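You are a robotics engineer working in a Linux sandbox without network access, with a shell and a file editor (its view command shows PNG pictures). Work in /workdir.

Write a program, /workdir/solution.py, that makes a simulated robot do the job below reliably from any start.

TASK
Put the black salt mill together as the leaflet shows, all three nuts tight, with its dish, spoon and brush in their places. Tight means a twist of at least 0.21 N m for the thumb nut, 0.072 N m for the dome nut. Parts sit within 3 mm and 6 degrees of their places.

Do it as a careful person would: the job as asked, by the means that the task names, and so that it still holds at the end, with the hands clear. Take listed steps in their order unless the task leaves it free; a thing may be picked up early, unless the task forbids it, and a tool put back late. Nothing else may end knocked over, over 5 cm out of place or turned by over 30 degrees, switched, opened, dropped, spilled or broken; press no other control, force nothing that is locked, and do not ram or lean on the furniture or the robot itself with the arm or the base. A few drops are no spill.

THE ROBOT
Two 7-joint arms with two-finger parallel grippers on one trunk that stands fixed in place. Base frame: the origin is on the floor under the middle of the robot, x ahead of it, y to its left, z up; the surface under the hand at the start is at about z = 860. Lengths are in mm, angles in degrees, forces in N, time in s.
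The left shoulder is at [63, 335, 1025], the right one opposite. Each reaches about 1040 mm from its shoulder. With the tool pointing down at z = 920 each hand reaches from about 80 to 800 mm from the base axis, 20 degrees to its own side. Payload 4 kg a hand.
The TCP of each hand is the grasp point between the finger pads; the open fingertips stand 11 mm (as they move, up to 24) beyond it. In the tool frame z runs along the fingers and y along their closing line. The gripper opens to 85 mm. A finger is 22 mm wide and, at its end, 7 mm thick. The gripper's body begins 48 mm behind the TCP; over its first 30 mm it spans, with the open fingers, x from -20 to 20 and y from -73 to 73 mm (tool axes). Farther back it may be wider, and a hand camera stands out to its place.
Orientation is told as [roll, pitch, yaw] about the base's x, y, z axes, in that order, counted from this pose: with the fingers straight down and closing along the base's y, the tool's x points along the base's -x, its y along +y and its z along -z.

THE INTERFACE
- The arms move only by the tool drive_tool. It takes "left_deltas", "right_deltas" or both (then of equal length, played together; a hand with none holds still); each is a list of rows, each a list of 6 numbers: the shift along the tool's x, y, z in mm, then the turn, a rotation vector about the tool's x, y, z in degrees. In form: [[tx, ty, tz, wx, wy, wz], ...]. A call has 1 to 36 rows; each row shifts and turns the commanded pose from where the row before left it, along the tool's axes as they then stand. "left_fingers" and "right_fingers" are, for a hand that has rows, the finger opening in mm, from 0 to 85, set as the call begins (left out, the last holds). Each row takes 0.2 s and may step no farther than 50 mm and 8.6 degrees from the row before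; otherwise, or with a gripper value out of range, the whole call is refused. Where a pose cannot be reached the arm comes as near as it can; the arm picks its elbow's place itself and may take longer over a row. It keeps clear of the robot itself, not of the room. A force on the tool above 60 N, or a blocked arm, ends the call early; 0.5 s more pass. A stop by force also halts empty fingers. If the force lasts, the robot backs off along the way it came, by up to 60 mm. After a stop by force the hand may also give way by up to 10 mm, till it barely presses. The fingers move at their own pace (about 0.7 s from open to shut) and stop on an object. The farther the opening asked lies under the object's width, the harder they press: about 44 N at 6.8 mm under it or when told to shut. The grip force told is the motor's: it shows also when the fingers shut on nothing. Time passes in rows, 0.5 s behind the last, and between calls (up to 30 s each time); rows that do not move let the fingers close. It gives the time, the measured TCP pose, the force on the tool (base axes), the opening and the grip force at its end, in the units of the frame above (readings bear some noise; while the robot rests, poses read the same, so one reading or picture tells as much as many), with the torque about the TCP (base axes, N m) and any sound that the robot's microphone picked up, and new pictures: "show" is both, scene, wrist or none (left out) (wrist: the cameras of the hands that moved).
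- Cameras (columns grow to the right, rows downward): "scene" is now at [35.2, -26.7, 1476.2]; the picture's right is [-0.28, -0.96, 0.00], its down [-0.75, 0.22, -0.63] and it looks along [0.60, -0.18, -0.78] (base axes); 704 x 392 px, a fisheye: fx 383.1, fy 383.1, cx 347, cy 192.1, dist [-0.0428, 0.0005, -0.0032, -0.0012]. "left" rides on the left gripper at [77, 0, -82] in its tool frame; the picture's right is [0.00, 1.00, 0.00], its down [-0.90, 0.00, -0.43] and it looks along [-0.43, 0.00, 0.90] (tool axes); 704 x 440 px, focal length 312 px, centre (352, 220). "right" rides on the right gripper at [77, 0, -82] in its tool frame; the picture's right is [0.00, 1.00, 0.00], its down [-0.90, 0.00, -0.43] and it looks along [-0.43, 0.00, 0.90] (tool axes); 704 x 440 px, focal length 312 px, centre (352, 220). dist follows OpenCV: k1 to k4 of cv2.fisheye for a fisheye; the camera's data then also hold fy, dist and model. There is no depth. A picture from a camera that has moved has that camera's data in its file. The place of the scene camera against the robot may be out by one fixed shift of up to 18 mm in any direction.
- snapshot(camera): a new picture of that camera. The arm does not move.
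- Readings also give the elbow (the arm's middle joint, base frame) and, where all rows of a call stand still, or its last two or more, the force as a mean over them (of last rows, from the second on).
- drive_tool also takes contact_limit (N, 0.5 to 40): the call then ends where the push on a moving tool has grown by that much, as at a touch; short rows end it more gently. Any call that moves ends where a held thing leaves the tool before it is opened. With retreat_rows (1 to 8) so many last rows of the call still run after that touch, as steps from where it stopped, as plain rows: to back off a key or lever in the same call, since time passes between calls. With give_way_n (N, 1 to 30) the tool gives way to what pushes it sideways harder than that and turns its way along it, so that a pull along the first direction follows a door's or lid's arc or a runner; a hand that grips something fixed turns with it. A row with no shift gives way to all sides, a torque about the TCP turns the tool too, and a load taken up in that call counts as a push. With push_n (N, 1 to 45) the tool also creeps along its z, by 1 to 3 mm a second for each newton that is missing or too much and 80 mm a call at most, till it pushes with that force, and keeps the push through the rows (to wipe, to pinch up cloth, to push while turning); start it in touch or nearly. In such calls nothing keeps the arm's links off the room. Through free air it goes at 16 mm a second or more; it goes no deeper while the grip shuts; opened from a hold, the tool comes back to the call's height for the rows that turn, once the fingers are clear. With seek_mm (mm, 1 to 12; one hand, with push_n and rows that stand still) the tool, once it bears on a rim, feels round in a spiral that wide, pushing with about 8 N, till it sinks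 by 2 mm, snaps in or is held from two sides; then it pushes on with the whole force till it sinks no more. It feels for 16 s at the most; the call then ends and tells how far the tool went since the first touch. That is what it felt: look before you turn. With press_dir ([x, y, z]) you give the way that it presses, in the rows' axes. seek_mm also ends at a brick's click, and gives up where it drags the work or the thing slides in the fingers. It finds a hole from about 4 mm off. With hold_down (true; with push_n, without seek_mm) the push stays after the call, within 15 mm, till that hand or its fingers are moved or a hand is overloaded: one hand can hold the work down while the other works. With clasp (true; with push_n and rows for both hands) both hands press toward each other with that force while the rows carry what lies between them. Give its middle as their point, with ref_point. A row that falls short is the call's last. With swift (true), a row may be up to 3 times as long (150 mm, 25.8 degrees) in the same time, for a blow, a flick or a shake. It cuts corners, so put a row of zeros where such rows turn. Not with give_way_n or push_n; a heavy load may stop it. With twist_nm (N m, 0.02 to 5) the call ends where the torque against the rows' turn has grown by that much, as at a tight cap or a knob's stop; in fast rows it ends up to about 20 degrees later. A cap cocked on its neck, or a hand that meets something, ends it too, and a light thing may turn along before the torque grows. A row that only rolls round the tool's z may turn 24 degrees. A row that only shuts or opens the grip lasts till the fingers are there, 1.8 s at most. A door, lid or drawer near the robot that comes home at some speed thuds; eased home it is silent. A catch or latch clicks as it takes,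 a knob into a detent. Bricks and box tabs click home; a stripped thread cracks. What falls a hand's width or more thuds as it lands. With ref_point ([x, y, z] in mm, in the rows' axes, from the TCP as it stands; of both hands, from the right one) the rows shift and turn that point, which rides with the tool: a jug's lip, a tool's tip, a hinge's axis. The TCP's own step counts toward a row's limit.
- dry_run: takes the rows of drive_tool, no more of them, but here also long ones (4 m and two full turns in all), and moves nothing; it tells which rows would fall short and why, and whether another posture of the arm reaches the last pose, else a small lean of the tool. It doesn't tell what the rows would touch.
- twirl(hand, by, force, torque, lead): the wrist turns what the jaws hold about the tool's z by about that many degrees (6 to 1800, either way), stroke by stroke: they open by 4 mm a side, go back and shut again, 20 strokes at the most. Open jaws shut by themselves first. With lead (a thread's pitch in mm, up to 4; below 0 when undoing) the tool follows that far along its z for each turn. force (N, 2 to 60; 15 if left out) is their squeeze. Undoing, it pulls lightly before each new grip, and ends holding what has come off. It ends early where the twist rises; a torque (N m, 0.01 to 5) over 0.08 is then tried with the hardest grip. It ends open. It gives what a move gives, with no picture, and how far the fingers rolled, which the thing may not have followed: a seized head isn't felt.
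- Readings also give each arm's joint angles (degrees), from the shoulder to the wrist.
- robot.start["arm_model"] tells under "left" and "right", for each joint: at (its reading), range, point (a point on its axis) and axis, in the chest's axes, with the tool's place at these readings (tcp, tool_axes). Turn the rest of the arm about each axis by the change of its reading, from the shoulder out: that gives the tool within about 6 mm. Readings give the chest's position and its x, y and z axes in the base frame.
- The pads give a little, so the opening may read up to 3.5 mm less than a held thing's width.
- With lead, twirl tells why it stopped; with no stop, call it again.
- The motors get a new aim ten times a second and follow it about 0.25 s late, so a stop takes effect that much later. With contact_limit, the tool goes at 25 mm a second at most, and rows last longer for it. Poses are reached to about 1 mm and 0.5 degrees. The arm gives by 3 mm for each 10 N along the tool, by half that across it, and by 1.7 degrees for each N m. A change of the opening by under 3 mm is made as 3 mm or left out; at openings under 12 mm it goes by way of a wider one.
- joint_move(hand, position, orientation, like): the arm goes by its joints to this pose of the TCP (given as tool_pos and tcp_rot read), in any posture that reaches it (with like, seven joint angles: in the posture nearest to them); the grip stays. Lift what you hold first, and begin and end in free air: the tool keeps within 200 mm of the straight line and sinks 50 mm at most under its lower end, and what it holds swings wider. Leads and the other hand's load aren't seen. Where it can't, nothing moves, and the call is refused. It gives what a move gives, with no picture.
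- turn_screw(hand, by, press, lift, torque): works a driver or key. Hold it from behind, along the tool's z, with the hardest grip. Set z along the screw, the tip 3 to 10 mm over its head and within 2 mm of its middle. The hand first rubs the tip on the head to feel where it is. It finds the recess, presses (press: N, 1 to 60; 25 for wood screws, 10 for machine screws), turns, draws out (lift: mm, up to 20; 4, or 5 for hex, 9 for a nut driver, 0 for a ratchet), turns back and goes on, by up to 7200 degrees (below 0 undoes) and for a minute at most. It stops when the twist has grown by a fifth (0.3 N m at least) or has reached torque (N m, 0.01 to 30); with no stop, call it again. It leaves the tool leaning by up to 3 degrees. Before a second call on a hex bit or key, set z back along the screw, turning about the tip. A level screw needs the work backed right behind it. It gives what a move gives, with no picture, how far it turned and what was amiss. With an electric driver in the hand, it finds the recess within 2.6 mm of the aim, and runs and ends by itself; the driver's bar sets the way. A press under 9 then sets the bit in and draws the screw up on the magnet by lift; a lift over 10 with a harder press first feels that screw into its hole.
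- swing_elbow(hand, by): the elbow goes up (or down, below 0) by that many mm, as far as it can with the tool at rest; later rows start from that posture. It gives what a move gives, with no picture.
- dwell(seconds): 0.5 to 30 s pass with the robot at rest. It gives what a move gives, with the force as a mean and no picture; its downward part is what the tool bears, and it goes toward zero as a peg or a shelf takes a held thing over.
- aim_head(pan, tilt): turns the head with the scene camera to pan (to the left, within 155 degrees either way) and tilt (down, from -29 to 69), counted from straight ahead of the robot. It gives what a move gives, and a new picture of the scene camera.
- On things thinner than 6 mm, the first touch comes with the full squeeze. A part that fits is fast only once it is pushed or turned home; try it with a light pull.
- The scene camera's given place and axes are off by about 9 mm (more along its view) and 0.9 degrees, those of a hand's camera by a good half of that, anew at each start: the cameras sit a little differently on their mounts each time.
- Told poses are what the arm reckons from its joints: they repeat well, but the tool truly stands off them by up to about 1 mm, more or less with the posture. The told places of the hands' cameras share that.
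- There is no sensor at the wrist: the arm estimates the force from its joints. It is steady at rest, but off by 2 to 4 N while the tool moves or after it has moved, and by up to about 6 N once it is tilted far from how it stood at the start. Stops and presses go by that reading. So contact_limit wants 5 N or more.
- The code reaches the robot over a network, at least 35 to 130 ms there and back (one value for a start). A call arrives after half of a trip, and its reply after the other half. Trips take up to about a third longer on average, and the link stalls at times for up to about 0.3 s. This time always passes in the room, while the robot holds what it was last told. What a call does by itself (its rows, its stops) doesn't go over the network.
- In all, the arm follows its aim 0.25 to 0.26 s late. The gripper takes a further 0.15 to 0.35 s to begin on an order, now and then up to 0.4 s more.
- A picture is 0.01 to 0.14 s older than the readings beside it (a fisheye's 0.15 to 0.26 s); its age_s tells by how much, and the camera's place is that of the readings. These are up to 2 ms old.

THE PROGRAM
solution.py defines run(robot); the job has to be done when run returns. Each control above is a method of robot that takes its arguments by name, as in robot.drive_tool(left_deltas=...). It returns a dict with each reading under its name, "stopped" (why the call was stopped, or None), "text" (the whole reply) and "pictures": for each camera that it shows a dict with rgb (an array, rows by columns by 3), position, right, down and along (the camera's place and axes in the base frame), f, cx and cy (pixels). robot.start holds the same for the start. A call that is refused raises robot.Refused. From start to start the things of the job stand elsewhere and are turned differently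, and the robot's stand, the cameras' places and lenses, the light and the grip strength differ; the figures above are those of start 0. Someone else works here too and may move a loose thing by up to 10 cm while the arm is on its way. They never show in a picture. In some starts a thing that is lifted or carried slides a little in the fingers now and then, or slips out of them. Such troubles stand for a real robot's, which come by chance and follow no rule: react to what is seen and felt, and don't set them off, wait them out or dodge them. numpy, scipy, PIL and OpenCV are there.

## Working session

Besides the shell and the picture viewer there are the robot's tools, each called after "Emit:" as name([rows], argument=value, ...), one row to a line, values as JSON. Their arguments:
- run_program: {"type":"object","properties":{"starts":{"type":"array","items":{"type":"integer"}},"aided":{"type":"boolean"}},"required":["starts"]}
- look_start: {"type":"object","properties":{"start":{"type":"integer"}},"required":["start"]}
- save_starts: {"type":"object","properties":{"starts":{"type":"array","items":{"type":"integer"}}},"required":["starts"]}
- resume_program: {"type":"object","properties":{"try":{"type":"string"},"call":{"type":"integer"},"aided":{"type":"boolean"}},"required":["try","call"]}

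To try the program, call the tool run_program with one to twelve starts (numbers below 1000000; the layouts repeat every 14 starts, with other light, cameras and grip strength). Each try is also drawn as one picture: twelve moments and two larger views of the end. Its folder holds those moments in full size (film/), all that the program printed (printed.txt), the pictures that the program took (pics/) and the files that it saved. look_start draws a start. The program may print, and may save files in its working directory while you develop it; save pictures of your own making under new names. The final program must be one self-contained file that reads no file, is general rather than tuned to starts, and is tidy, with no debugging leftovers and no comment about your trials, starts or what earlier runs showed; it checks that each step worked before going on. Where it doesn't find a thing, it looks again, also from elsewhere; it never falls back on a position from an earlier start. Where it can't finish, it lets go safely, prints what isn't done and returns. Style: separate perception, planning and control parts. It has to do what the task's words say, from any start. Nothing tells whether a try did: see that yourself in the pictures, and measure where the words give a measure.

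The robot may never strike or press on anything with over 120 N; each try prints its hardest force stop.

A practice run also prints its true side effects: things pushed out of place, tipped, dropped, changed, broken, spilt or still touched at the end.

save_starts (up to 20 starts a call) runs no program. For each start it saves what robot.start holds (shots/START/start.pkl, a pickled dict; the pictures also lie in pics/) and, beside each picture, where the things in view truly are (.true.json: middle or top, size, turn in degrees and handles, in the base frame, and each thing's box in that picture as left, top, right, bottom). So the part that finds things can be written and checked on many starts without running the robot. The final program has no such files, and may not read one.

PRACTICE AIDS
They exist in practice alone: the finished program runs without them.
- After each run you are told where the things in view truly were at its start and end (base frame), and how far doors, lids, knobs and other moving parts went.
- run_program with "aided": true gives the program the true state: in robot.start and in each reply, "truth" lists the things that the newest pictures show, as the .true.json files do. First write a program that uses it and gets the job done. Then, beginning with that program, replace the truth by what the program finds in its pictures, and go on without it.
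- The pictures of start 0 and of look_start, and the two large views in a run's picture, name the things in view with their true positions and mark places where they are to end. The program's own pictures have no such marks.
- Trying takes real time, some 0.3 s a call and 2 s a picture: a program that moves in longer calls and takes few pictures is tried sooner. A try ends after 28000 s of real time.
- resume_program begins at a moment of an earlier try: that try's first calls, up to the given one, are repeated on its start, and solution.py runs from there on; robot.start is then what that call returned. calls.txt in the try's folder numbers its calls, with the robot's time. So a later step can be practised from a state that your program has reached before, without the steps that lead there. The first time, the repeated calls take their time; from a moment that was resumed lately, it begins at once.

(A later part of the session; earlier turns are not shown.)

```bash
cd /workdir; cat src/70_job.py
```

```text
# =============================================================================
# The job
# =============================================================================

class Job:
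    """Builds the mill step by step. One hand works at a time, while the other waits aside."""

    TRIES = 8

    def __init__(self, robot):
        link = Link(robot)
        self.arms = {hand: Arm(link, hand) for hand in SIDE}
        self.reaches = [arm.reach for arm in self.arms.values()]
        self.bench = Bench()
        self.done = set()
        self.attempt = 0

    def run(self):
        if not self.bench.base:
            self.insist(self.survey)
        if not self.bench.mounted:
            self.insist(self.clear_around_base)
            self.insist(self.draw_base_near)
        for step in LEAFLET:
            if step not in self.done:
                self.insist(self.complete, step)
            if step.kind == "dome nut":
                self.insist(self.point_crank, -90, 50)
        self.insist(self.point_crank, 0, 4)
        for kind in ("grip", *UTENSILS):
            self.insist(self.complete, step_of(kind))

    def insist(self, action, *arguments):
        """Repeats an action until it has gone as planned."""
        for self.attempt in range(self.TRIES):
            try:
                self.empty_hands()
                return action(*arguments)
            except Mishap as mishap:
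                print(f"Trying again: {mishap}.")
                if isinstance(mishap, Slip):
                    self.bench.lost.append(mishap.body)
                DEV(self, "MISHAP", mishap)
        raise Mishap("too many tries")

    @property
    def lenience(self):
        """After several failed attempts, a fainter likeness has to do."""
        return np.interp(self.attempt, (1, 5), (1, 0.7))

    def complete(self, step):
        """Takes a step of the leaflet on from wherever it stands."""
        self.done.discard(step)
        if step not in self.bench.mounted:
            self.mount(step, self.locate(step.kind))
        self.check_seat(step)
        if step.thread:
            self.tighten(step)
        self.done.add(step)
        DEV(self, "DONE", bodies=[self.bench.mounted[step]])

    def finish(self):
        """Lets go of everything, takes the hands aside and tells what is not done."""
        with suppress(Mishap):
            self.empty_hands()
        for arm in self.arms.values():
            with suppress(Mishap):
                if arm.load:
                    arm.feel(Pose((*arm.aim.p[:2], self.bench.table), arm.aim.R))
                    self.release(arm, arm.opening + 10)
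            with suppress(Mishap):
                self.park(arm)
        undone = [step.kind for step in LEAFLET if step not in self.done]
        print(f"Not done: {', '.join(undone)}." if undone else "The mill is put together.")

    # ---- getting about

    def use(self, hand):
        """The arm of that hand, in an easy posture and with the other one out of its way."""
        for arm in self.arms.values():
            if arm.hand != hand or arm.awkward:
                self.park(arm)
        return self.arms[hand]

    def hand_for(self, point):
        """The hand that is at the point already, else the one whose shoulder is nearer."""
        return min(self.arms.values(),
                   key=lambda arm: (norm((arm.pose.p - point)[:2]) > 150, norm(arm.reach.shoulder - point))).hand

    def park(self, arm):
        pose = parking_pose(arm.side, Bench.NOMINAL_HEIGHT)
        if norm(arm.pose.p - pose.p) > 40:
            self.travel(arm, pose)
        if arm.awkward:
            arm.relax(pose)

    def travel(self, arm, goal, opening=None):
        """Goes up, over everything, and ends above the goal."""
        outline = np.vstack([gripper(width).cloud for width in {arm.opening, opening or arm.opening}])
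        outline = arm.load.grasp.outline if arm.load else outline
        room = Room(self.bench, arm.held)
        for last_try in (False, True):
            path = room.route(arm.reach, arm.aim, goal, outline, arm.twist, low=bool(arm.load))
            if path and arm.can_follow(thinned(path, 30)):
                break
            DEV(self, "NO ROUTE", arm.hand, bool(path), goal.p, arm.told("joint angles"))
            if last_try:
                raise Mishap(f"the {arm.hand} hand finds no way there")
            self.back_out(arm)
        arm.glide(path[0], step=15)
        arm.glide(*thinned(path, len(path.p) // 2 + 1)[1:], fingers=opening)

    def back_out(self, arm):
        """Rises as the reach allows and goes to wait in an easy posture."""
        risen = arm.aim
        while risen.p[2] < self.bench.table + 290:
            risen = risen.shifted(40 * Z)
            risen = arm.reach.eased(risen, risen.p)
            arm.move(risen)
        arm.relax(parking_pose(arm.side, Bench.NOMINAL_HEIGHT))

    def can_follow(self, hand, poses):
        arm = self.use(hand)
        return arm.can_follow(thinned(arm.reach.sweep(arm.aim, poses[0], twist=arm.twist), 12)[1:] + poses[1:])

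    # ---- looking

    def survey(self):
        """Looks over the whole table, each time from somewhat different places."""
        views, offset = [], (0, 30, -30)[self.bench.surveys % 3]
        for hand in SIDE:
            arm = self.use(hand)
            for pose in survey_poses(arm.side, self.bench.table, offset):
                self.travel(arm, arm.reach.eased(pose, pose.p), 85)
                views.append(arm.look())
        self.bench.survey(views)
        DEV(self, "SURVEY", self.bench.table, self.bench.missing, bodies=self.bench.beside())
        if not self.bench.base:
            raise Mishap("the base is not to be seen")

    def inspect(self, target, twists=(-100, 0, 100), distance=60):
        """Close views of a place from several sides, which differ from one attempt to the next."""
        arm, room, views = self.use(self.hand_for(target)), Room(self.bench), []
        for twist in sorted(np.add(twists, (0, 20, -20)[self.attempt % 3]), reverse=bool(arm.twist > 0)):
            self.travel(arm, room.viewpoint(arm.reach, target, twist, distance), 85)
            views.append(arm.look())
        return views

    def look_around(self, lost):
        views = self.inspect(np.r_[lost.middle[:2], self.bench.table + 20], (-120, -40, 40, 120), 130)
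        self.bench.search(lost, views, self.lenience)
        DEV(self, "SEARCH", lost.middle, bodies=[body for body in self.bench.loose if body.kind == lost.kind])

    def look_for_lost(self):
        while self.bench.lost:
            self.look_around(self.bench.lost.pop())

    def locate(self, kind, near=None):
        """A loose part of this kind, just seen from close by. If need be it is sought ever more widely."""
        def look_on_mill():
            self.look_around(Body(kind, self.bench.base.pose))

        for search in (self.look_for_lost, self.look_for_lost, self.survey, look_on_mill):
            search()
            known = [body for body in self.bench.loose if body.kind == kind]
            if known:
                body = min(known, key=lambda body: not body.upright if near is None else norm(body.middle - near))
                found = self.bench.recognise(body, self.inspect(body.middle), self.lenience)
                DEV(self, "LOCATE", kind, bodies=[body] + ([found] if found else []))
                if found:
                    return found
        raise Mishap(f"the {kind} is not to be seen")

    def look_at_mill(self, target, twists=(-70, 70), unsure=()):
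        """Views of a place on the mill, after making sure where the mill stands and how its crank points."""
        views = self.inspect(target, twists)
        if not self.bench.track_mill(views, {*unsure, *self.bench.rotor}):
            self.survey()
            raise Mishap("the mill is no longer where it was")
        if self.bench.rotor:
            self.bench.track_crank(views)
        return views

    # ---- handling

    def pick(self, body, plan):
        """Takes a loose part as planned. Returns the arm that then holds it."""
        arm, tool = self.use(plan.hand), plan.pick.tool
        DEV(self, "PLAN", body.kind, plan=plan)
        standoff = 25 * way_out(tool)
        self.travel(arm, tool.shifted(standoff), plan.pick.opening)
        for _ in range(2):
            motion, share = fit([body], [arm.look()], SHIFTING, self.bench.beside(body))
            DEV(self, "  pre", motion.p, share, body.score)
            if share < 0.2 * self.lenience ** 3:
                raise Mishap(f"the {body.kind} is no longer where it was")
            arm.creep((motion @ tool).shifted(standoff))
        body.pose = motion @ body.pose
        arm.creep(motion @ tool)
        arm.set_fingers(plan.grasp.width - 10)
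        DEV(self, "  gripped", arm.opening, plan.grasp.width, arm=arm)
        if abs(arm.opening - plan.grasp.width) > min(3.5, plan.grasp.width / 2):
            self.open_and_leave(arm, plan.pick.opening)
            raise Mishap(f"the fingers did not close on the {body.kind}")
        self.bench.loose.remove(body)
        if body.kind in UTENSILS and body.upright:
            self.bench.holes.setdefault(body.kind, body.pose)
        arm.load = Load.taken(body, arm.look(), self.bench.beside())
        DEV(self, "  taken", load=arm.load, planned=plan.grasp.tool.inverse())
        if arm.move(arm.aim.shifted(25 * Z), step=5, contact_limit=14 + 3 * self.attempt):
            self.bench.loose.append(self.release(arm, plan.pick.opening))
            raise Mishap(f"the {body.kind} does not come free")
        return arm

    def check_load(self, arm, view):
        """Takes note if the part has slid in the fingers."""
        if arm.load.update(view, self.bench.mill):
            print(f"The {arm.load.kind} slid in the fingers.")

    def open_and_leave(self, arm, opening):
        arm.set_fingers(opening)
        arm.move(arm.aim.shifted(20 * way_out(arm.aim)), step=6)

    def release(self, arm, opening):
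        """Eases off, lets go and rises. Returns the part as the fingers left it."""
        arm.move(Pose((*arm.aim.p[:2], arm.pose.p[2]), arm.aim.R))
        body, arm.load = arm.held, None
        self.open_and_leave(arm, opening)
        return body

    def set_down(self, arm, target, stance):
        """Puts the held part on the table or a board, or into its hole there."""
        kind = arm.load.kind
        sunk = SHAPES[kind].sunk if Body(kind, target).upright and self.bench.holes.pop(kind, None) else 0
        self.travel(arm, stance.tool.shifted((sunk + 15) * Z))
        self.check_load(arm, arm.look())
        tool = arm.load.tool_for(target, stance.tool)
        arm.creep(tool.shifted((sunk + 8) * Z))
        if sunk:
            self.insert(arm, tool, sunk)
        else:
            arm.feel(tool.shifted(-5 * Z))
        DEV(self, "  set down", arm.pose.p - tool.p, arm=arm)
        body = self.release(arm, stance.opening)
        self.bench.loose.insert(0, stood_up(body, self.bench.ground) or body)

    def empty_hands(self):
        """Puts down what a hand still holds."""
        for arm in self.arms.values():
            if arm.load:
                stance = Planner(self.bench, arm.held, [arm.reach], self.can_follow).anywhere(arm.load.grasp)
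                if not stance:
                    raise Mishap(f"there is no place to put the {arm.load.kind}")
                self.set_down(arm, stance.tool @ arm.load.hold, stance)

    def move_aside(self, body):
        """Puts a part on a free spot, upright if it can. Returns it as it is then seen."""
        plan = Planner(self.bench, body, self.reaches, self.can_follow).aside()
        if not plan:
            raise Mishap(f"the {body.kind} cannot be taken as it lies")
        self.set_down(self.pick(body, plan), plan.target, plan.place)
        return self.locate(body.kind, plan.target.p)

    def clear_around_base(self):
        """Tipped parts next to the base are stood up elsewhere while there is still room around them."""
        for body in list(self.bench.loose):
            if not body.upright and body.kind not in UTENSILS and norm(body.middle - self.bench.base.pose.p) < 170:
                self.move_aside(self.locate(body.kind, body.middle))

    def draw_base_near(self):
        """Draws the base by its brass ring to where all three nuts can be turned from above."""
        self.look_at_mill(self.bench.base.pose.p)
        shift = base_shift(self.bench, self.reaches)
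        DEV(self, "SHIFT", shift)
        if shift is not None:
            middle = self.bench.base.pose((0, 0, PLATE_TOP))
            arm = self.use(self.hand_for(middle))
            tool = min((Pose(middle + (fingertip(RING_WIDTH) + 1.2) * Z, facing(heading(shift) + side * 90))
                        for side in (-1, 1)), key=arm.reach.strain)
            self.travel(arm, arm.reach.eased(tool.shifted(90 * Z), tool.p + 70 * Z), RING_WIDTH + 7)
            arm.creep(tool)
            arm.set_fingers(RING_WIDTH - 4)
            arm.move(tool.shifted(shift), step=4, contact_limit=35)
            self.bench.move_mill(Pose((arm.pose.p - tool.p) * (1, 1, 0)))
            DEV(self, "  drawn", arm=arm)
            self.open_and_leave(arm, RING_WIDTH + 10)
            self.look_at_mill(self.bench.base.pose.p)

    # ---- mounting

    def mount(self, step, body):
        """Brings a loose part to its seat, by way of other places if it has to be turned or handed over."""
        for _ in range(5):
            plan = Planner(self.bench, body, self.reaches, self.can_follow).to_seat(step)
            if plan:
                break
            body = self.move_aside(body)
        else:
            raise Mishap(f"the {step.kind} cannot be brought to the mill")
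        arm = self.pick(body, plan)
        try:
            self.insert(arm, self.hover(arm, step, plan), step.entry, step.run)
            self.bench.mounted[step] = self.release(arm, plan.place.opening)
        except Slip as slip:
            if norm((slip.body.pose.p - self.bench.seat(step).p)[:2]) > 15:
                raise
            print(f"Over its place, {slip}.")
            self.bench.mounted[step] = slip.body

    def hover(self, arm, step, plan):
        """Lines the held part up just over its seat. Returns the tool's pose with the part seated."""
        within = self.bench.seat(step).inverse() @ plan.target
        self.travel(arm, plan.place.tool.shifted((step.entry + 15) * Z))
        for height in (step.entry + 5, step.entry + 3):
            view = arm.look()
            self.check_load(arm, view)
            if not self.bench.track_mill([view], [arm.held]):
                self.empty_hands()
                self.look_at_mill(self.bench.seat(step).p)
                raise Mishap("the mill did not show under the hand")
            DEV(self, "  hover", bodies=[self.bench.base], arm=arm)
            tool = arm.load.tool_for(self.bench.seat(step) @ within, plan.place.tool)
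            arm.creep(arm.reach.eased(tool.shifted(height * Z), self.bench.seat(step).p + height * Z, 6))
        return tool

    def insert(self, arm, tool, entry, run=0):
        """Lowers the held part until the tool is at a pose, and feels for the way in where it catches."""
        def height():
            return arm.pose.p[2] - tool.p[2] - run

        for radius in (2.5, 2.5, 4, None):
            arm.feel(Pose((*arm.aim.p[:2], tool.p[2] - 4), arm.aim.R), 6)
            DEV(self, "  down", height(), arm.pose.p - tool.p, arm=arm)
            if height() < 2.5 or not radius:
                break
            arm.press_down(seek_mm=radius)
            DEV(self, "  seek", height(), arm.pose.p - tool.p, arm=arm)
            for angle in (12, -24, 42, -60, 78, -96) if arm.load.kind == "crank" else ():
                if 2.5 < height() < 12:
                    arm.press_down(arm.aim.turned(turn(angle * Z), (arm.aim @ arm.load.hold).p))
                    DEV(self, "  wiggle", angle, height(), arm.pose.p - tool.p, arm=arm)
            if height() < 2.5:
                break
        if height() > max(entry / 2, 2.5):
            arm.glide(arm.aim.shifted(10 * Z), step=4)
            raise Mishap(f"the {arm.load.kind} did not go in")

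    def check_seat(self, step):
        """Makes sure by looking that a part sits in its place. One that is stuck above it is put on anew."""
        for twists in ((-70, 70), (-115, 0, 115)):
            body = self.bench.mounted[step]
            views = self.look_at_mill(self.bench.seat(step).p + body.shape.middle * Z, twists, [body])
            seen = self.bench.over_seat(step, views)
            if seen and self.bench.take_as_seated(step, seen, views):
                return
        del self.bench.mounted[step]
        DEV(self, "UNSEATED", bodies=[seen or body])
        if seen:
            self.bench.loose.append(seen)
            self.mount(step, seen)
        else:
            self.bench.lost.append(body)
        raise Mishap(f"the {step.kind} did not sit in its place")

    # ---- nuts

    def nut_hand(self, step):
        return hand_for_nut(self.reaches, step.kind, self.bench.seat(step).p).hand

    @contextmanager
    def fingers_at(self, arm, step):
        """Keeps the open fingers around a nut, from above. Gives the tool's pose for the nut run home."""
        def home():
            foot = self.bench.seat(step).p
            return over_nut(step.kind, foot, arm.reach.yaw_for(foot, 0))

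        lift = self.bench.height(step) * Z
        above = home().shifted(lift + 50 * Z)
        self.travel(arm, arm.reach.eased(above, above.p - 20 * Z), PINCHES[step.kind][0].width + 16)
        if not self.bench.track_mill([arm.look()]):
            raise Mishap("the mill did not show under the hand")
        try:
            arm.creep(home().shifted(lift))
            yield home()
        finally:
            risen = arm.aim.shifted(40 * Z)
            arm.move(arm.reach.eased(risen, risen.p - 20 * Z), step=8)

    @contextmanager
    def crank_blocked(self, step):
        """Keeps the other hand's shut fingers in the crank's way, if the nut would turn the shaft along."""
        if step.guide != "shaft":
            self.use(self.nut_hand(step))
            yield
            return
        arm = next(arm for arm in self.arms.values() if arm.hand != self.nut_hand(step))
        for tool in crank_stops(self.bench, arm.reach, over_nut(step.kind, self.bench.seat(step).p, 0))[:25]:
            outside = tool.shifted(-50 * tool.z)
            if self.can_follow(arm.hand, [outside.shifted(50 * Z), outside, tool]):
                break
        else:
            raise Mishap("no hand can hold the crank")
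        self.travel(arm, outside, 0)
        arm.creep(outside)
        try:
            arm.creep(tool)
            DEV(self, "  block", tool.p, tool.z, tool.x, arm=arm)
            yield
        finally:
            arm.move(outside, step=8)

    def tighten(self, step):
        """Turns a nut tight and sees that it is home. If it is not, it is backed off and turned down anew."""
        arm, thread = self.arms[self.nut_hand(step)], step.thread
        for jammed in (False, True):
            with self.crank_blocked(step), self.fingers_at(arm, step) as home:
                if jammed:
                    arm.twirl(-720, force=thread.squeeze, lead=-thread.pitch)
                    arm.set_fingers(PINCHES[step.kind][0].width + 16)
                tight = self.run_down(arm, thread, home)
            self.check_seat(step)
            DEV(self, "TIGHT", tight, self.bench.height(step), bodies=[self.bench.mounted[step]])
            if tight and self.bench.height(step) < 2.3:
                return
        raise Mishap(f"the {step.kind} is not tight yet")

    def run_down(self, arm, thread, home):
        """Turns a nut until its torque has stopped it three times, then once more a little harder."""
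        def stopped(angle, torque):
            met = arm.twirl(angle, force=thread.squeeze, torque=torque, lead=thread.pitch)
            arm.move(Pose(home.p + 2 * Z, swing(arm.aim.z, -Z) @ arm.aim.R))
            return met

        stops = 0
        for _ in range(10):
            stops = stops + 1 if stopped(60 if stops else 1800, thread.torque) else max(stops - 1, 0)
            if stops == 3:
                stopped(30, 1.4 * thread.torque)
                return True
        return False

    def point_crank(self, bearing, leeway):
        """Turns the crank to a bearing on the mill, by the dome nut and the way that keeps it tight."""
        step = step_of("dome nut")
        for _ in range(4):
            self.look_at_mill(self.bench.seat(step).p)
            wrong = wrap(heading(self.bench.part("crank").pose.x) - heading(self.bench.base.pose.x) - bearing)
            DEV(self, "POINT", bearing, wrong)
            if abs(wrong) < leeway:
                return
            arm = self.use(self.nut_hand(step))
            with self.fingers_at(arm, step):
                arm.twirl(wrong if wrong > 6 else wrong + 360, force=step.thread.squeeze)
        raise Mishap("the crank does not point the right way")


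def run(robot):
    job = Job(robot)
    try:
        job.run()
    except Mishap as mishap:
        print(f"Giving up: {mishap}.")
    finally:
        job.finish()
```

```bash
cd /workdir; cat src/39_bench.py src/34_fit.py
```

```text
# =============================================================================
# Perception: all that is known of the table
# =============================================================================

# The share of its outline that has to show for the mill, or a part of it, to count as seen.
IN_PLACE = 0.3


class Bench:
    """The table with its boards, the loose parts, and the mill as far as it is built.

    Lost parts are kept as they were last known. The holes are where the spoon and the brush stood.
    """

    NOMINAL_HEIGHT = 860.0

    def __init__(self):
        self.table = self.NOMINAL_HEIGHT
        self.top = self.plain = np.ones(Chart.SIZE, bool)
        self.walls = np.zeros((0, 3))
        self.boards, self.loose, self.lost = [], [], []
        self.base, self.mounted, self.holes = None, {}, {}
        self.surveys = 0

    @property
    def mill(self):
        return [self.base, *self.mounted.values()] if self.base else []

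    @property
    def ground(self):
        return Ground(self.table, self.boards + self.mill[:1])

    @property
    def missing(self):
        """The kinds of the parts that are neither mounted nor found."""
        needed = Counter(step.kind for step in LEAFLET if step not in self.mounted)
        return list((needed - Counter(body.kind for body in self.loose)).elements())

    @property
    def rims(self):
        return np.vstack([np.zeros((0, 3)), *(board.pose(board.shape.edges[:, :3]) for board in self.boards)])

    @property
    def rotor(self):
        return [body for kind in ("crank", "grip") for body in self.mill if body.kind == kind]

    def ground_for(self, body):
        """The ground with the flat parts on which a fallen body may lie."""
        flat = [other for other in self.beside(body) if other.kind in ("bridge", "cover") and other.upright]
        return Ground(self.table, self.ground.slabs + sorted(flat, key=lambda other: other.middle[2]))

    def part(self, kind):
        return next(body for body in self.mill if body.kind == kind)

    def beside(self, *bodies):
        return [other for other in self.boards + self.mill + self.loose if other not in bodies]

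    def seat(self, step):
        return self.part(step.guide).pose @ Pose(step.seat)

    def seats(self, step):
        """The seat in each turn that fits; the shaft's square takes the crank four ways."""
        return [self.seat(step) @ Pose(R=turn(angle * Z)) for angle in range(0, 360, 90 if step.kind == "crank" else 360)]

    def survey(self, views):
        """Maps everything anew from views all over the table."""
        self.surveys += 1
        matches = match_features(views)
        calibrate(views, matches)
        points = triangulate(views, matches)
        for leeway in (40, 8, 3):
            self.table = np.median(points[np.abs(points[:, 2] - self.table) < leeway, 2])
        self.walls = find_walls(points, self.table)
        self.boards = find_slabs(views, "board", self.table, (0, 0, 1), 2)
        self._find_base(views)
        scan = Scan(views, self.ground)
        behind = np.maximum.accumulate(Chart.distance_to(self.walls) < 3)
        self.top = scan.table_top() & ~behind & (Chart.points(0)[..., 0] < 880)
        region = (Chart.depth(self.top) > 7) & (scan.ground.surface <= len(self.boards))
        before, self.loose = self.loose, []
        self.loose += scan.find(self.missing, region, self.mill, 24, 1.0)
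        for body in before:
            if body.kind in self.missing and not overlaps(body, self.loose):
                self.loose.append(body)
        self.loose += scan.find(self.missing, region, self.mill + self.loose, 60, 0.75)
        explained = Chart.distance_to(np.vstack([self.rims, clouds(self.mill + self.loose)])) < 25
        self.plain = explained | (scan.chart(lambda view: view.busy, 0) < 40)

    def search(self, lost, views, lenience):
        """Looks for a lost part in close views of where it was last known."""
        region = self.top & (Chart.distance_to([lost.middle]) < 170)
        wanted = [kind for kind in self.missing if kind == lost.kind]
        self.loose += Scan(views, self.ground_for(lost)).find(wanted, region, self.mill + self.loose, 24, lenience)

    def _find_base(self, views):
        riders = moved(self.mill[1:], self.base.pose.inverse()) if self.base else []
        for base in find_slabs(views, "base", self.table, (-1, 0, 0), 1, riders):
            self.base = self.base or base
            if base.score > fit(self.mill, nearest_views(views, self.base.middle, 8), SLIDING)[1]:
                self.move_mill(base.pose @ self.base.pose.inverse())

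    def move_mill(self, motion):
        for body in self.mill:
            body.pose = motion @ body.pose

    def track_mill(self, views, others=()):
        """Follows small shifts of the mill. Returns whether the views show it there; the others may hide it."""
        sure = [body for body in self.mill if body not in others]
        motion, share = fit(sure, views, SLIDING, [*others, *self.loose])
        DEV(None, "  mill", share, motion(self.base.pose.p) - self.base.pose.p)
        if share > IN_PLACE:
            self.move_mill(motion)
        return share > IN_PLACE

    def track_crank(self, views):
        """Finds how far the shaft has turned, with the crank and its grip."""
        crank, shaft, others, fits = self.part("crank"), self.part("shaft"), self.beside(*self.rotor), []
        seat = self.seat(step_of("crank")).p
        for angle in range(0, 360, 10):
            spin = Pose(seat, turn(angle * Z)) @ crank.pose.inverse()
            motion, share = fit(moved(self.rotor, spin), views, stiffness((3, 3, 1.5), (3, 3, 5)), others)
            fits.append((share, motion @ spin))
        motion = max(fits, key=lambda pair: pair[0])[1]
        for body in self.rotor:
            body.pose = motion @ body.pose
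        shaft.pose = Pose(shaft.pose.p, turn(heading(crank.pose.x) * Z))

    def over_seat(self, step, views):
        """The part as the views show it, in its seat or stuck above it; None if they do not show it there."""
        body, seat = self.mounted[step], self.seat(step)
        seat = seat @ Pose(R=turn((heading(body.pose.x) - heading(seat.x)) * Z))
        rest = [other for other in self.mill if other is not body]
        error = fit(rest, views, stiffness(2, 0.003), [body, *self.loose])[0].p
        fits = [refit(Body(step.kind, seat.shifted(error + height * Z)), views, stiffness(2, 4), self.beside(body))
                for height in np.arange(0, step.entry + 2, 3)]
        best = max(fits, key=lambda found: found.score * (1.15 if found is fits[0] and not step.thread else 1))
        DEV(None, "  over", best.score, best.middle - error - seat(best.shape.middle), angle_between(best.pose.z, seat.z), error)
        return Body(step.kind, best.pose.shifted(-error), best.score) if best.score > IN_PLACE else None

    def take_as_seated(self, step, body, views):
        """Makes a body the mill's part, if it sits in its seat. A nut may still stand up on its thread."""
        seat = self.seat(step)
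        miss = seat.local(body.middle) - body.shape.middle
        height = np.clip(miss[2], 0, step.run)
        if norm(miss[:2]) > 3.5 or not -4 < miss[2] - height < 2.8 or angle_between(body.pose.z, seat.z) > 8:
            return False
        if step.kind not in ("crank", "grip"):
            upright = Body(step.kind, Pose(seat.p + height * Z, turn(heading(body.pose.x) * Z)))
            body = refit(upright, views, SLIDING, self.beside(self.mounted[step]))
        self.mounted[step] = body
        return True

    def height(self, step):
        """How high a mounted part stands over its seat."""
        return self.mounted[step].pose.p[2] - self.seat(step).p[2]

    def recognise(self, body, views, lenience):
        """A loose part as close views show it, or None if it is not there."""
        scan, others = Scan(views, self.ground_for(body)), self.beside(body)
        rivals = next(group for group in LOOKALIKES if body.kind in group)
        fits = {kind: scan.candidates(kind, [body.middle], others, 6) for kind in rivals
                if kind == body.kind or kind in self.missing}
        fits[body.kind].append(settle(body, views, scan.ground, others))
        best = max(itertools.chain(*fits.values()), key=by_score)
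        DEV(None, "  recognise", bodies=[best])
        self.loose.remove(body)
        if best.score > lenience * LEAST_SCORE[best.kind]:
            self.loose.append(best)
            if best.kind == body.kind:
                return best
        self.lost.append(body)
        return None


@dataclass
class Load:
    """A part between the fingers, and its pose in the tool's frame."""

    kind: str
    width: float
    hold: Pose

    @classmethod
    def taken(cls, body, view, others):
        """The load from a view of the part, gripped but still at its place."""
        prior = stiffness((2, 2, 0.1), 0.2) if body.upright else stiffness((2, 2, 0.7), 2)
        return cls(body.kind, view.opening, view.tool.inverse() @ refit(body, [view], prior, others).pose)

    @property
    def grasp(self):
        return Grasp(self.kind, self.hold.inverse(), self.width)

    def update(self, view, others):
        """Follows a slide between the pads. Returns whether there was one."""
        def fitted(shift, slide, spin):
            prior = stiffness((slide, 0.1, slide), (0.1, spin, 0.1), view.tool.R)
            return refit(Body(self.kind, view.tool @ self.hold.shifted(shift)), [view], prior, others)

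        unmoved = fitted(0 * Z, 0.1, 0.1)
        best = max((fitted(shift, 5, 1.5) for shift in (0 * Z, 4 * Z, 8 * Z, -4 * Z, 4 * X, -4 * X)), key=by_score)
        slid = best.score > unmoved.score + 0.15
        DEV(None, "  slide", unmoved.score, best.score, (best.middle - unmoved.middle) @ view.tool.R, slid)
        if slid:
            self.hold = view.tool.inverse() @ best.pose
        return slid

    def tool_for(self, target, planned):
        """The tool's pose that puts the part at a target, turned as nearly as planned as the part's symmetry allows."""
        tools = target @ symmetries(self.kind) @ self.hold.inverse()
        tool = tools[norm(turn_vector(tools.R @ planned.R.T)).argmin()]
        if is_round(self.kind):
            tool = tool.turned(turn(dot(turn_vector(planned.R @ tool.R.T), target.z) * target.z), target.p)
        return tool


# =============================================================================
# Perception: fitting a shape's outline to pictures
# =============================================================================

def in_sight(view, points, others):
    """Which points the view shows, behind neither the fingers nor other bodies."""
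    eye = view.pose.p
    seen = view.frames(view.project(points), 4)
    seen &= ~gripper(view.opening).hides(view.tool.local(points), view.tool.local(eye))
    if seen.any():
        middle = points.mean(0)
        extent, ray = norm(points - middle).max(), unit(middle - eye)
        for other in others:
            if norm(np.cross(other.middle - eye, ray)) < extent + other.shape.radius:
                seen &= ~other.shape.hides(other.pose.local(points - 1.5 * ray), other.pose.local(eye))
    return seen


class Trace:
    """The picture edges that lie across the outline of some bodies in one view."""

    def __init__(self, bodies, view, others, pivot, reach):
        points, tangents, weights = [], [], []
        for body in bodies:
            edges, rim = body.shape.outline(body.pose.local(view.pose.p))
            at = body.pose(edges[:, :3])
            seen = in_sight(view, at, [b for b in (*bodies, *others) if b is not body])
            points.append(at[seen])
            tangents.append(edges[seen, 3:6] @ body.pose.R.T)
            weights.append(np.where(rim[seen], 1.0, 0.5) * body.shape.step)
        self.points, self.weights = np.vstack(points), np.concatenate(weights)
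        local = view.pose.local(self.points)
        self.pixels = view.project(self.points)
        along = view.project(self.points + np.vstack(tangents)) - self.pixels
        self.weights *= norm(along)
        across = unit(along[:, ::-1] * [-1, 1])
        pull = np.c_[across, -dot(across, local[:, :2]) / local[:, 2]] * view.focal / local[:, 2:]
        pull = pull @ view.pose.R.T
        self.slopes = np.c_[pull, np.radians(np.cross(self.points - pivot, pull))]
        self.offsets, self.strengths = view.edges_across(self.pixels, across, reach)


def stiffness(shift, spin, axes=np.eye(3)):
    """How firmly a pose is known, from its leeway along and about three axes."""
    both = np.kron(np.eye(2), axes)
    return both @ np.diag(np.r_[np.broadcast_to(shift, 3), np.broadcast_to(spin, 3)] ** -2.0) @ both.T


FREE = stiffness(20, 30)
STANDING = stiffness((20, 20, 0.15), (0.1, 0.1, 30))
SLIDING = stiffness((20, 20, 0.003), (0.003, 0.003, 30))
SHIFTING = stiffness((3, 3, 0.003), 0.003)
WIDE = (5.0, 3.0, 1.5, 0.8)


def fit(bodies, views, prior=FREE, others=(), blurs=(3.0, 1.5, 0.8)):
    """Moves the bodies as one until their outline lies on the pictures' edges.

    Returns the motion and the share of the outline that has then found an edge.
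    """
    pivot, x = bodies[0].middle, np.zeros(6)
    motion, share = Pose(), 0.0
    for blur in blurs if views else ():
        traces = [Trace(moved(bodies, motion), view, others, pivot + x[:3], round(2.5 * blur + 1)) for view in views]
        slopes, offsets, strengths, weights = (np.concatenate([getattr(t, name) for t in traces])
                                               for name in ("slopes", "offsets", "strengths", "weights"))
        if weights.sum() < 15:
            return motion, 0.0
        step = np.zeros(6)
        for _ in range(8):
            gaps = offsets - (slopes @ step)[:, None]
            votes = strengths * np.exp(-0.5 * (gaps / blur) ** 2)
            share = votes.max(1) @ weights / weights.sum()
            votes *= (0.3 * weights / (votes.sum(1) + 0.2) / blur ** 2)[:, None]
            step += np.linalg.solve((slopes.T * votes.sum(1)) @ slopes + prior,
                                    slopes.T @ dot(votes, gaps) - prior @ (x + step))
        motion = motion.turned(turn(step[3:]), pivot + x[:3]).shifted(step[:3])
        x += step
    return motion, share


def refit(body, views, prior=FREE, others=(), blurs=(3.0, 1.5, 0.8)):
    motion, share = fit([body], views, prior, others, blurs)
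    return Body(body.kind, motion @ body.pose, share)
```

```bash
cd /workdir; cat src/44_grasp.py src/22_parts.py
```

```text
# =============================================================================
# Planning: grasps and transfers
# =============================================================================

@dataclass(frozen=True)
class Pinch:
    """Where the jaws can take a part: its width there, the line of contact, and the way they close."""

    width: float
    start: tuple
    end: tuple
    closing: tuple = (1, 0, 0)
    cost: float = 0.0


def waist(width, low, high, turned=0, cost=0.0):
    return Pinch(width, (0, 0, low), (0, 0, high), tuple(level(turned)), cost)


def ends(length, radius):
    return Pinch(length, (0, -radius, length / 2), (0, radius, length / 2), (0, 0, 1), 3)


PINCHES = {
    "dish": [waist(57.4, 20, 34), ends(34.5, 6)],
    "pillar": [waist(22.6, 37, 52), ends(52, 6)],
    "bridge": [Pinch(54, (x, 0, 0), (x, 0, 12), (0, 1, 0), abs(x) / 16) for x in range(-48, 49, 16)],
    "thumb nut": [waist(29.6, 4.3, 14), ends(14, 6)],
    "burr ring": [waist(42, 12, 20), waist(31.4, 0, 12, cost=1), ends(20, 6)],
    "shaft": [waist(9.8, 49, 63)],
    "hopper": [waist(50.4, 32, 46), ends(46, 6)],
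    "cover": [waist(53.8, 7.2, 17), waist(42, 0, 7.2, cost=1), ends(17, 6)],
    "spacer": [waist(19.6, 0, 9.8), ends(9.8, 6)],
    "crank": [waist(18, 0, 10, 90), Pinch(72.8, (27.4, -5, 5), (27.4, 5, 5), cost=6),
              Pinch(7.8, (25, 0, 4.9), (35, 0, 4.9), (0, 0, 1), 8)],
    "grip": [waist(23.4, 21.5, 30), ends(33.2, 5)],
    "dome nut": [waist(21.4, 0, 12), ends(19.3, 4)],
    "spoon": [Pinch(4.3, (0, 1, 80), (0, 1, 97), (0, 1, 0)),
              *[waist(11.6, 41, 55, turned, 6 + abs(turned - 90) / 45) for turned in range(0, 180, 30)]],
    "brush": [waist(17.6, 84, 96), waist(11.4, 28, 42, cost=6)],
}

# The tilts at which a part may be laid on its side, where that is not just a right angle.
LYING = {"burr ring": [66, 80, 90], "grip": [80, 90], "shaft": [99], "crank": [90, -90]}
UTENSILS = ("spoon", "brush")
STEEPEST_LEAN = 70


@dataclass(eq=False)
class Grasp:
    """The tool's pose in the frame of the part that it holds."""

    kind: str
    tool: Pose
    width: float
    cost: float = 0.0

    @cached_property
    def part_points(self):
        return self.tool.local(SHAPES[self.kind].cloud)

    @cached_property
    def fits(self):
        return not gripper(self.width).touches(self.part_points, -0.5)

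    @cached_property
    def outline(self):
        return np.vstack([gripper(self.width).cloud, self.part_points[::5]])


@lru_cache(maxsize=None)
def grasps(kind):
    """All grasps of a part. Those cost least that have the most of the contact well inside the pads."""
    found = []
    for pinch in PINCHES[kind]:
        line = np.linspace(pinch.start, pinch.end, 15)
        end_on = pinch.closing[2] and is_round(kind)
        for sign, pitch in itertools.product((1, -1) if SHAPES[kind].period == 360 or end_on else (1,),
                                             (0,) if end_on else range(-180, 180, 5)):
            closing, fingers = sign * np.array(pinch.closing), Y if pinch.closing[2] else -Z
            axes = turn(pitch * closing) @ np.c_[np.cross(closing, fingers), closing, fingers]
            x, _, z = ((line - line.mean(0)) @ axes).T
            for aside, depth in itertools.product((0, -4, 4, -7.5, 7.5), (1, 2.5, 4, 5.5, 7, 9)):
                inset = np.minimum(Gripper.HALF_PAD - np.abs(x + aside), depth - z)
                contact = np.clip(inset / 4, 0, 1).mean() * norm(line[-1] - line[0])
                if contact > 2.4 and not (end_on and depth < 4):
                    tool = Pose(line.mean(0) - axes @ (aside, 0, fingertip(pinch.width) - depth), axes)
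                    found.append(Grasp(kind, tool, pinch.width, pinch.cost + 24 / contact + abs(aside) / 3))
    return found


def is_round(kind):
    return SHAPES[kind].period <= 90


@lru_cache(maxsize=None)
def symmetries(kind):
    """The motions that leave a part as it is, as far as the fingers care."""
    shape = SHAPES[kind]
    spins = [Pose(R=turn(angle * Z)) for angle in range(0, 360, 15 if is_round(kind) else shape.period)]
    flips = [spin.turned(turn(180 * X), shape.middle) for spin in spins if shape.reversible]
    return stack(spins + flips)


def tools_at(poses, grasp):
    """The tool poses that hold a part at any of a stack of poses, with the jaws about level and not from below."""
    tools = poses[:, None] @ (symmetries(grasp.kind) @ grasp.tool)
    usable = (np.abs(tools.y[..., 2]) < 0.55) & (-tools.z[..., 2] > cos(STEEPEST_LEAN + 1))
    return tools[usable], np.nonzero(usable)[0]


def levelled(body):
    """The body's pose; a round one is spun so that its x is level."""
    pose = body.pose
    if not is_round(body.kind) or abs(pose.z[2]) > 0.9999:
        return pose
    x = unit(np.cross(Z, pose.z))
    return Pose(pose.p, np.c_[x, np.cross(pose.z, x), pose.z])


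def resting(kind, spot, tilt, yaw):
    """The pose in which a part rests on a spot; if it is tilted, its top points along the yaw."""
    shape = SHAPES[kind]
    pose = Pose(spot, turn((yaw + np.copysign(90, tilt)) * Z) @ turn(tilt * X)) @ Pose(-shape.middle)
    return pose.shifted((spot[2] - pose(shape.cloud)[:, 2].min()) * Z)


@dataclass
class Stance:
    """A pose of the hand around a part, and how wide the fingers may open there."""

    tool: Pose
    opening: float
    cost: float


@dataclass
class Transfer:
    hand: str
    grasp: Grasp
    pick: Stance
    place: Stance

    @property
    def cost(self):
        return self.grasp.cost + self.pick.cost + self.place.cost

    @property
    def target(self):
        return self.place.tool @ self.grasp.tool.inverse()


class Planner:
    """Finds ways to take one body somewhere. The arm is asked whether it can follow a path."""

    EFFORT = 6000

    def __init__(self, bench, body, reaches, can_follow):
        self.body, self.reaches, self.can_follow = body, reaches, can_follow
        self.room, self.start = Room(bench, body, headroom=20), stack([levelled(body)])
        self.hole = bench.holes.get(body.kind)
        self.effort = 0

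    def stance(self, tool, grasp):
        """The opening with the most room for coming and going at a pose, or None if the hand does not fit."""
        self.effort += 1
        around, way = tool.local(self.room.near(tool.p)), way_out(tool) @ tool.R

        def crampedness(opening, points):
            least, aside = gripper(opening).clearance(points, way)
            return 8 / min(aside, 4) - 2 if least > 0.8 else np.inf

        shut, best = crampedness(grasp.width, around), Stance(tool, 0, np.inf)
        for opening in np.minimum(grasp.width + np.r_[16, 9, 5], 85):
            if best.cost > shut:
                cost = max(shut, crampedness(opening, np.vstack([around, grasp.part_points])))
                best = Stance(tool, opening, cost) if cost < best.cost else best
        return best if best.opening else None

    def options(self, reach, poses, grasp, costs, rise=15):
        """The tool poses that hold the part at one of the poses and can rise straight up from it, cheapest first."""
        tools, which = tools_at(poses, grasp)
        strain = np.maximum(reach.strain(tools), reach.strain(tools.shifted(rise * Z)))
        costs = costs[which] + strain + 10 * np.abs(tools.y[:, 2])
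        order = np.argsort(costs)[:np.isfinite(costs).sum()]
        return [(costs[k], tools[k]) for k in order[self.room.seems_free(tools[order], grasp.width)][:30]]

    def best_stance(self, options, grasp):
        best = None
        for cost, tool in options:
            if best and best.cost <= cost:
                break
            stance = self.stance(tool, grasp)
            if stance and not (best and best.cost <= stance.cost + cost):
                best = Stance(tool, stance.opening, stance.cost + cost)
        return best

    def transfer(self, targets, costs=None, rise=15, steepest=STEEPEST_LEAN):
        """The best way to take the body to one of the poses, which all have the same tilt, or None."""
        targets, costs = stack(targets), np.zeros(len(targets)) if costs is None else np.array(costs) - min(costs)
        queue = []
        for grasp in grasps(self.body.kind):
            leans = angle_between(tools_at(targets[:1], grasp)[0].z, -Z)
            picks = tools_at(self.start, grasp)[0] if (leans < steepest + 1).any() else None
            for reach in self.reaches if picks and len(picks.p) else ():
                queue.append((grasp.cost + leans.min() / 15 + reach.strain(picks).min(), len(queue), reach, grasp))
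        found, self.effort = [], 0
        for bound, _, reach, grasp in sorted(queue) + [(np.inf, 0, None, None)]:
            spent = bound == np.inf or self.effort > self.EFFORT
            while found and (spent or found[0].cost <= bound + self.effort / 150):
                if self.is_feasible(found[0]):
                    return found[0]
                found.pop(0)
            if spent:
                return None
            picks = self.options(reach, self.start, grasp, np.zeros(1), 25)
            places = picks and self.options(reach, targets, grasp, costs, rise)
            pick = places and grasp.fits and self.best_stance(picks, grasp)
            place = pick and self.best_stance(places, grasp)
            if place:
                found = sorted([*found, Transfer(reach.hand, grasp, pick, place)], key=lambda plan: plan.cost)

    def is_feasible(self, plan):
        reach = next(reach for reach in self.reaches if reach.hand == plan.hand)
        path = self.room.route(reach, plan.pick.tool, plan.place.tool, plan.grasp.outline, low=True)
        self.effort += 40
        return bool(path) and self.can_follow(plan.hand, [path[0], plan.pick.tool, *thinned(path, 14), plan.place.tool])

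    def to_seat(self, step):
        """Straight to the mill. A round part that can stand has to do so first, to be held truly."""
        seats, rise = self.room.bench.seats(step), max(step.entry - 5, 10)
        if step.kind == "bridge" or step.kind in UTENSILS and (self.body.upright or not self.hole):
            return self.transfer(seats, rise=rise)
        return self.transfer(seats, rise=rise, steepest=35) if self.body.upright else None

    def tilts_to_try(self):
        kind = self.body.kind
        if self.body.upright or kind == "bridge":
            return [90 if kind in UTENSILS else 0]
        return [0, *LYING.get(kind, [90])] + ([180] if self.body.tilt > 110 else [])

    def resting_places(self, tilt, beyond=0):
        """Poses of the body at a tilt on the handiest free spots beyond a distance, and what each costs."""
        if self.body.kind in UTENSILS and tilt % 180 == 0:
            return [self.hole] if self.hole and not tilt else [], np.zeros(1)
        kind, shoulders = self.body.kind, np.array([reach.shoulder for reach in self.reaches])
        spots = Chart.points(self.room.ground.height)[::8, ::8].reshape(-1, 3)
        spare = self.room.spare[Chart.cells(spots)] - self.body.shape.high[1]
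        usable = (spare > 8) & (norm(spots - self.body.middle) > beyond)
        spots, spare = spots[usable], spare[usable]
        away = norm((spots[:, None] - shoulders)[..., :2])
        awkward = away.max(1) / 20 if self.body.upright else np.maximum(np.abs(away.min(1) - 560) - 50, 0) / 30
        costs = awkward + 40 / np.minimum(spare, 40) + norm(spots - self.body.middle) / 100
        yaws = range(-45, 46, 15) if tilt % 180 else range(0, 1 if is_round(kind) else 360, 15)
        poses, chosen = [], []
        for k in np.argsort(costs):
            if len(set(chosen)) < 10 and (norm(spots[chosen] - spots[k]) > 45).all():
                for yaw in yaws:
                    pose = resting(kind, spots[k], tilt, heading(shoulders[away[k].argmin()] - spots[k]) + yaw)
                    if self.room.spare[Chart.cells(pose(self.body.shape.cloud))].min() > 8:
                        poses.append(pose)
                        chosen.append(k)
        return poses, costs[chosen]

    def aside(self):
        """To a free spot, and as much nearer to standing upright as one grasp allows."""
        for tilt in self.tilts_to_try():
            targets, costs = self.resting_places(tilt, 100 * (abs(abs(tilt) - self.body.tilt) < 30))
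            plan = targets and self.transfer(targets, costs)
            if plan:
                return plan
        return None

    def anywhere(self, grasp):
        """A stance in which the body, held in this grasp, can be put down."""
        for tilt in (0, 90, 180, 70, 50):
            targets, costs = self.resting_places(tilt)
            stance = targets and self.best_stance(self.options(self.reaches[0], stack(targets), grasp, costs), grasp)
            if stance:
                return stance
        return None


def thinned(path, count):
    """At most so many poses of a stack, with its first and last."""
    return [path[k] for k in np.unique(np.linspace(0, len(path.p) - 1, max(count, 2)).round().astype(int))]


PLATE_TOP, RING_WIDTH, STUD_X, CUP_X, CUP_Y, CRANK_ARM = 14.0, 67.4, 68.0, 45.0, 54.0, 57.0

SHAPES = {
    "board": Shape(Block(PALE, (-145, -120, 0), (145, 120, 18)), step=6),
    "base": Shape(
        Block(BLACK, (-95, -50, 0), (95, 68, PLATE_TOP), bevel=1),
        tube(BRASS, RING_WIDTH / 2, 29.8, PLATE_TOP, 18.5),
        *[tube(STEEL, 3.7, 0, PLATE_TOP, 95, (side * STUD_X, 0)) for side in (-1, 1)],
        *[tube(BRASS, 10, 6.3, PLATE_TOP, 32.5, (side * CUP_X, CUP_Y)) for side in (-1, 1)],
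        step=3, period=360),
    "dish": Shape(
        Lathe(GLASS, [(0, 0), (28.6, 0), (28.6, 34.5), (25.2, 34.5), (25.2, 4), (0, 4)]), step=2.5),
    "pillar": Shape(tube(WALNUT, 11.3, 4.5, 0, 52), reversible=True),
    "bridge": Shape(
        Block(WALNUT, (-85, -27, 0), (85, 27, 12),
              [tube(WALNUT, radius, 0, 0, 12, (x, 0)) for radius, x in ((16.6, 0), (4.5, -STUD_X), (4.5, STUD_X))]),
        step=2.5, period=180, reversible=True),
    "thumb nut": Shape(Lathe(BRASS, [(4, 0), (8.5, 0), (8.5, 4.3), (14.7, 4.3), (14.7, 14), (4, 14)]), step=1.6),
    "burr ring": Shape(Lathe(STEEL, [(10.5, 0), (15.7, 0), (15.7, 12), (21, 12), (21, 20), (10.5, 20)])),
    "shaft": Shape(
        Lathe(STEEL, [(0, 0), (10, 0), (10, 15.5), (13.9, 15.5), (13.9, 18.4), (4.8, 31.5), (4.8, 74), (0, 74)]),
        Block(STEEL, (-3.1, -3.1, 74), (3.1, 3.1, 83.5)), tube(STEEL, 2.4, 0, 83.5, 94.3),
        step=1.6, period=90, sunk=12),
    "hopper": Shape(
        tube(GLASS, 24.9, 21.5, 0, 46), tube(BRASS, 25.3, 24.9, 0, 6.5), tube(BRASS, 25.3, 24.9, 39.5, 46),
        step=2.5, reversible=True),
    "cover": Shape(Lathe(WALNUT, [(5.1, 0), (21, 0), (21, 7.2), (26.8, 7.2), (26.8, 17), (5.1, 17)])),
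    "spacer": Shape(tube(BRASS, 9.7, 5.4, 0, 9.8), step=1.4, reversible=True),
    "crank": Shape(
        Block(BLACK, (-9, -9, 0), (9, 9, 10), [Block(BLACK, (-3.4, -3.4, -0.1), (3.4, 3.4, 10.1))]),
        Block(BLACK, (9, -6.2, 1), (63.8, 6.2, 8.8), bevel=0.4), tube(STEEL, 2.7, 0, 8.8, 27.7, (CRANK_ARM, 0)),
        step=1.6, period=360),
    "grip": Shape(
        Lathe(WALNUT, [(3.5, 0), (7.7, 0), (7.7, 18.8), (10.8, 20.3), (11.7, 22.7), (11.7, 28.8), (10.4, 31),
                       (7, 33.2), (0, 33.2), (0, 22), (3.5, 22)]), step=1.6),
    "dome nut": Shape(
        Lathe(BRASS, [(3, 0), (10.7, 0), (10.7, 12), (9.1, 14.8), (7, 17.4), (4, 18.8), (0, 19.3), (0, 12),
                      (3, 12)]), step=1.4),
    "spoon": Shape(
        Lathe(WALNUT, [(0, 0), (6, 0), (5.9, 30), (5.2, 57), (3.5, 59), (0, 59)]), tube(STEEL, 2, 0, 59, 71),
        Warped(Lathe(STEEL, [(0, 0), (12.5, 0), (8, 3), (0, 4.3)]),
               [(1, 0, 0), (0, 0, 1), (0, -1.44, 0)], (0, -1.2, 88.3)), period=360, sunk=14),
    "brush": Shape(
        Lathe(WALNUT, [(0, 0), (6, 0), (5.6, 55), (4, 59), (0, 59)]),
        Lathe(BRASS, [(0, 59), (5.2, 59), (6.5, 72), (0, 72)]),
        Lathe(PALE, [(0, 72), (6, 72), (8.8, 88), (8.7, 95), (5.5, 99), (0, 99)]), sunk=14),
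}


@dataclass(eq=False)
class Body:
    """A thing of a known shape at a place."""

    kind: str
    pose: Pose
    score: float = 0.0

    @property
    def shape(self):
        return SHAPES[self.kind]

    @property
    def middle(self):
        return self.pose(self.shape.middle)

    @property
    def cloud(self):
        return self.pose(self.shape.cloud)

    @property
    def tilt(self):
        return angle_between(self.pose.z, Z)

    @property
    def upright(self):
        return abs(wrap(self.tilt, 180 if self.shape.reversible else 360)) < 2.5


def by_score(body):
    return body.score


def clouds(bodies):
    return np.vstack([np.zeros((0, 3)), *(body.cloud for body in bodies)])


def moved(bodies, motion):
    return [Body(body.kind, motion @ body.pose, body.score) for body in bodies]


@dataclass(frozen=True)
class Thread:
    """How a nut goes on: its pitch, how far it has to run down, and the squeeze and twist for it."""

    pitch: float
    run: float
    squeeze: float
    torque: float


@dataclass(frozen=True)
class Step:
    """A part's seat in the frame of the part that guides it, and from how far above the two engage."""

    kind: str
    guide: str
    seat: tuple
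    entry: float
    thread: Thread = None

    @property
    def run(self):
        """How high over its seat the part stands when it is just put on."""
        return self.thread.run if self.thread else 0


LEAFLET = (
    Step("dish", "base", (0, 0, PLATE_TOP), 5),
    *[Step("pillar", "base", (side * STUD_X, 0, PLATE_TOP), 82) for side in (-1, 1)],
    Step("bridge", "base", (0, 0, 66), 30),
    *[Step("thumb nut", "base", (side * STUD_X, 0, 78), 18, Thread(1.25, 7.5, 25, 0.27)) for side in (-1, 1)],
    Step("burr ring", "bridge", (0, 0, 0), 12),
    Step("shaft", "burr ring", (0, 0, 5), 15),
    Step("hopper", "burr ring", (0, 0, 12), 20),
    Step("cover", "shaft", (0, 0, 46), 49),
    Step("spacer", "shaft", (0, 0, 63), 32),
    Step("crank", "shaft", (0, 0, 73.5), 22),
    Step("grip", "crank", (CRANK_ARM, 0, 9.5), 19),
    Step("dome nut", "shaft", (0, 0, 84), 11, Thread(0.8, 4, 15, 0.11)),
    Step("spoon", "base", (-CUP_X, CUP_Y, PLATE_TOP), 19),
    Step("brush", "base", (CUP_X, CUP_Y, PLATE_TOP), 19),
)


def step_of(kind):
    return next(step for step in LEAFLET if step.kind == kind)
```

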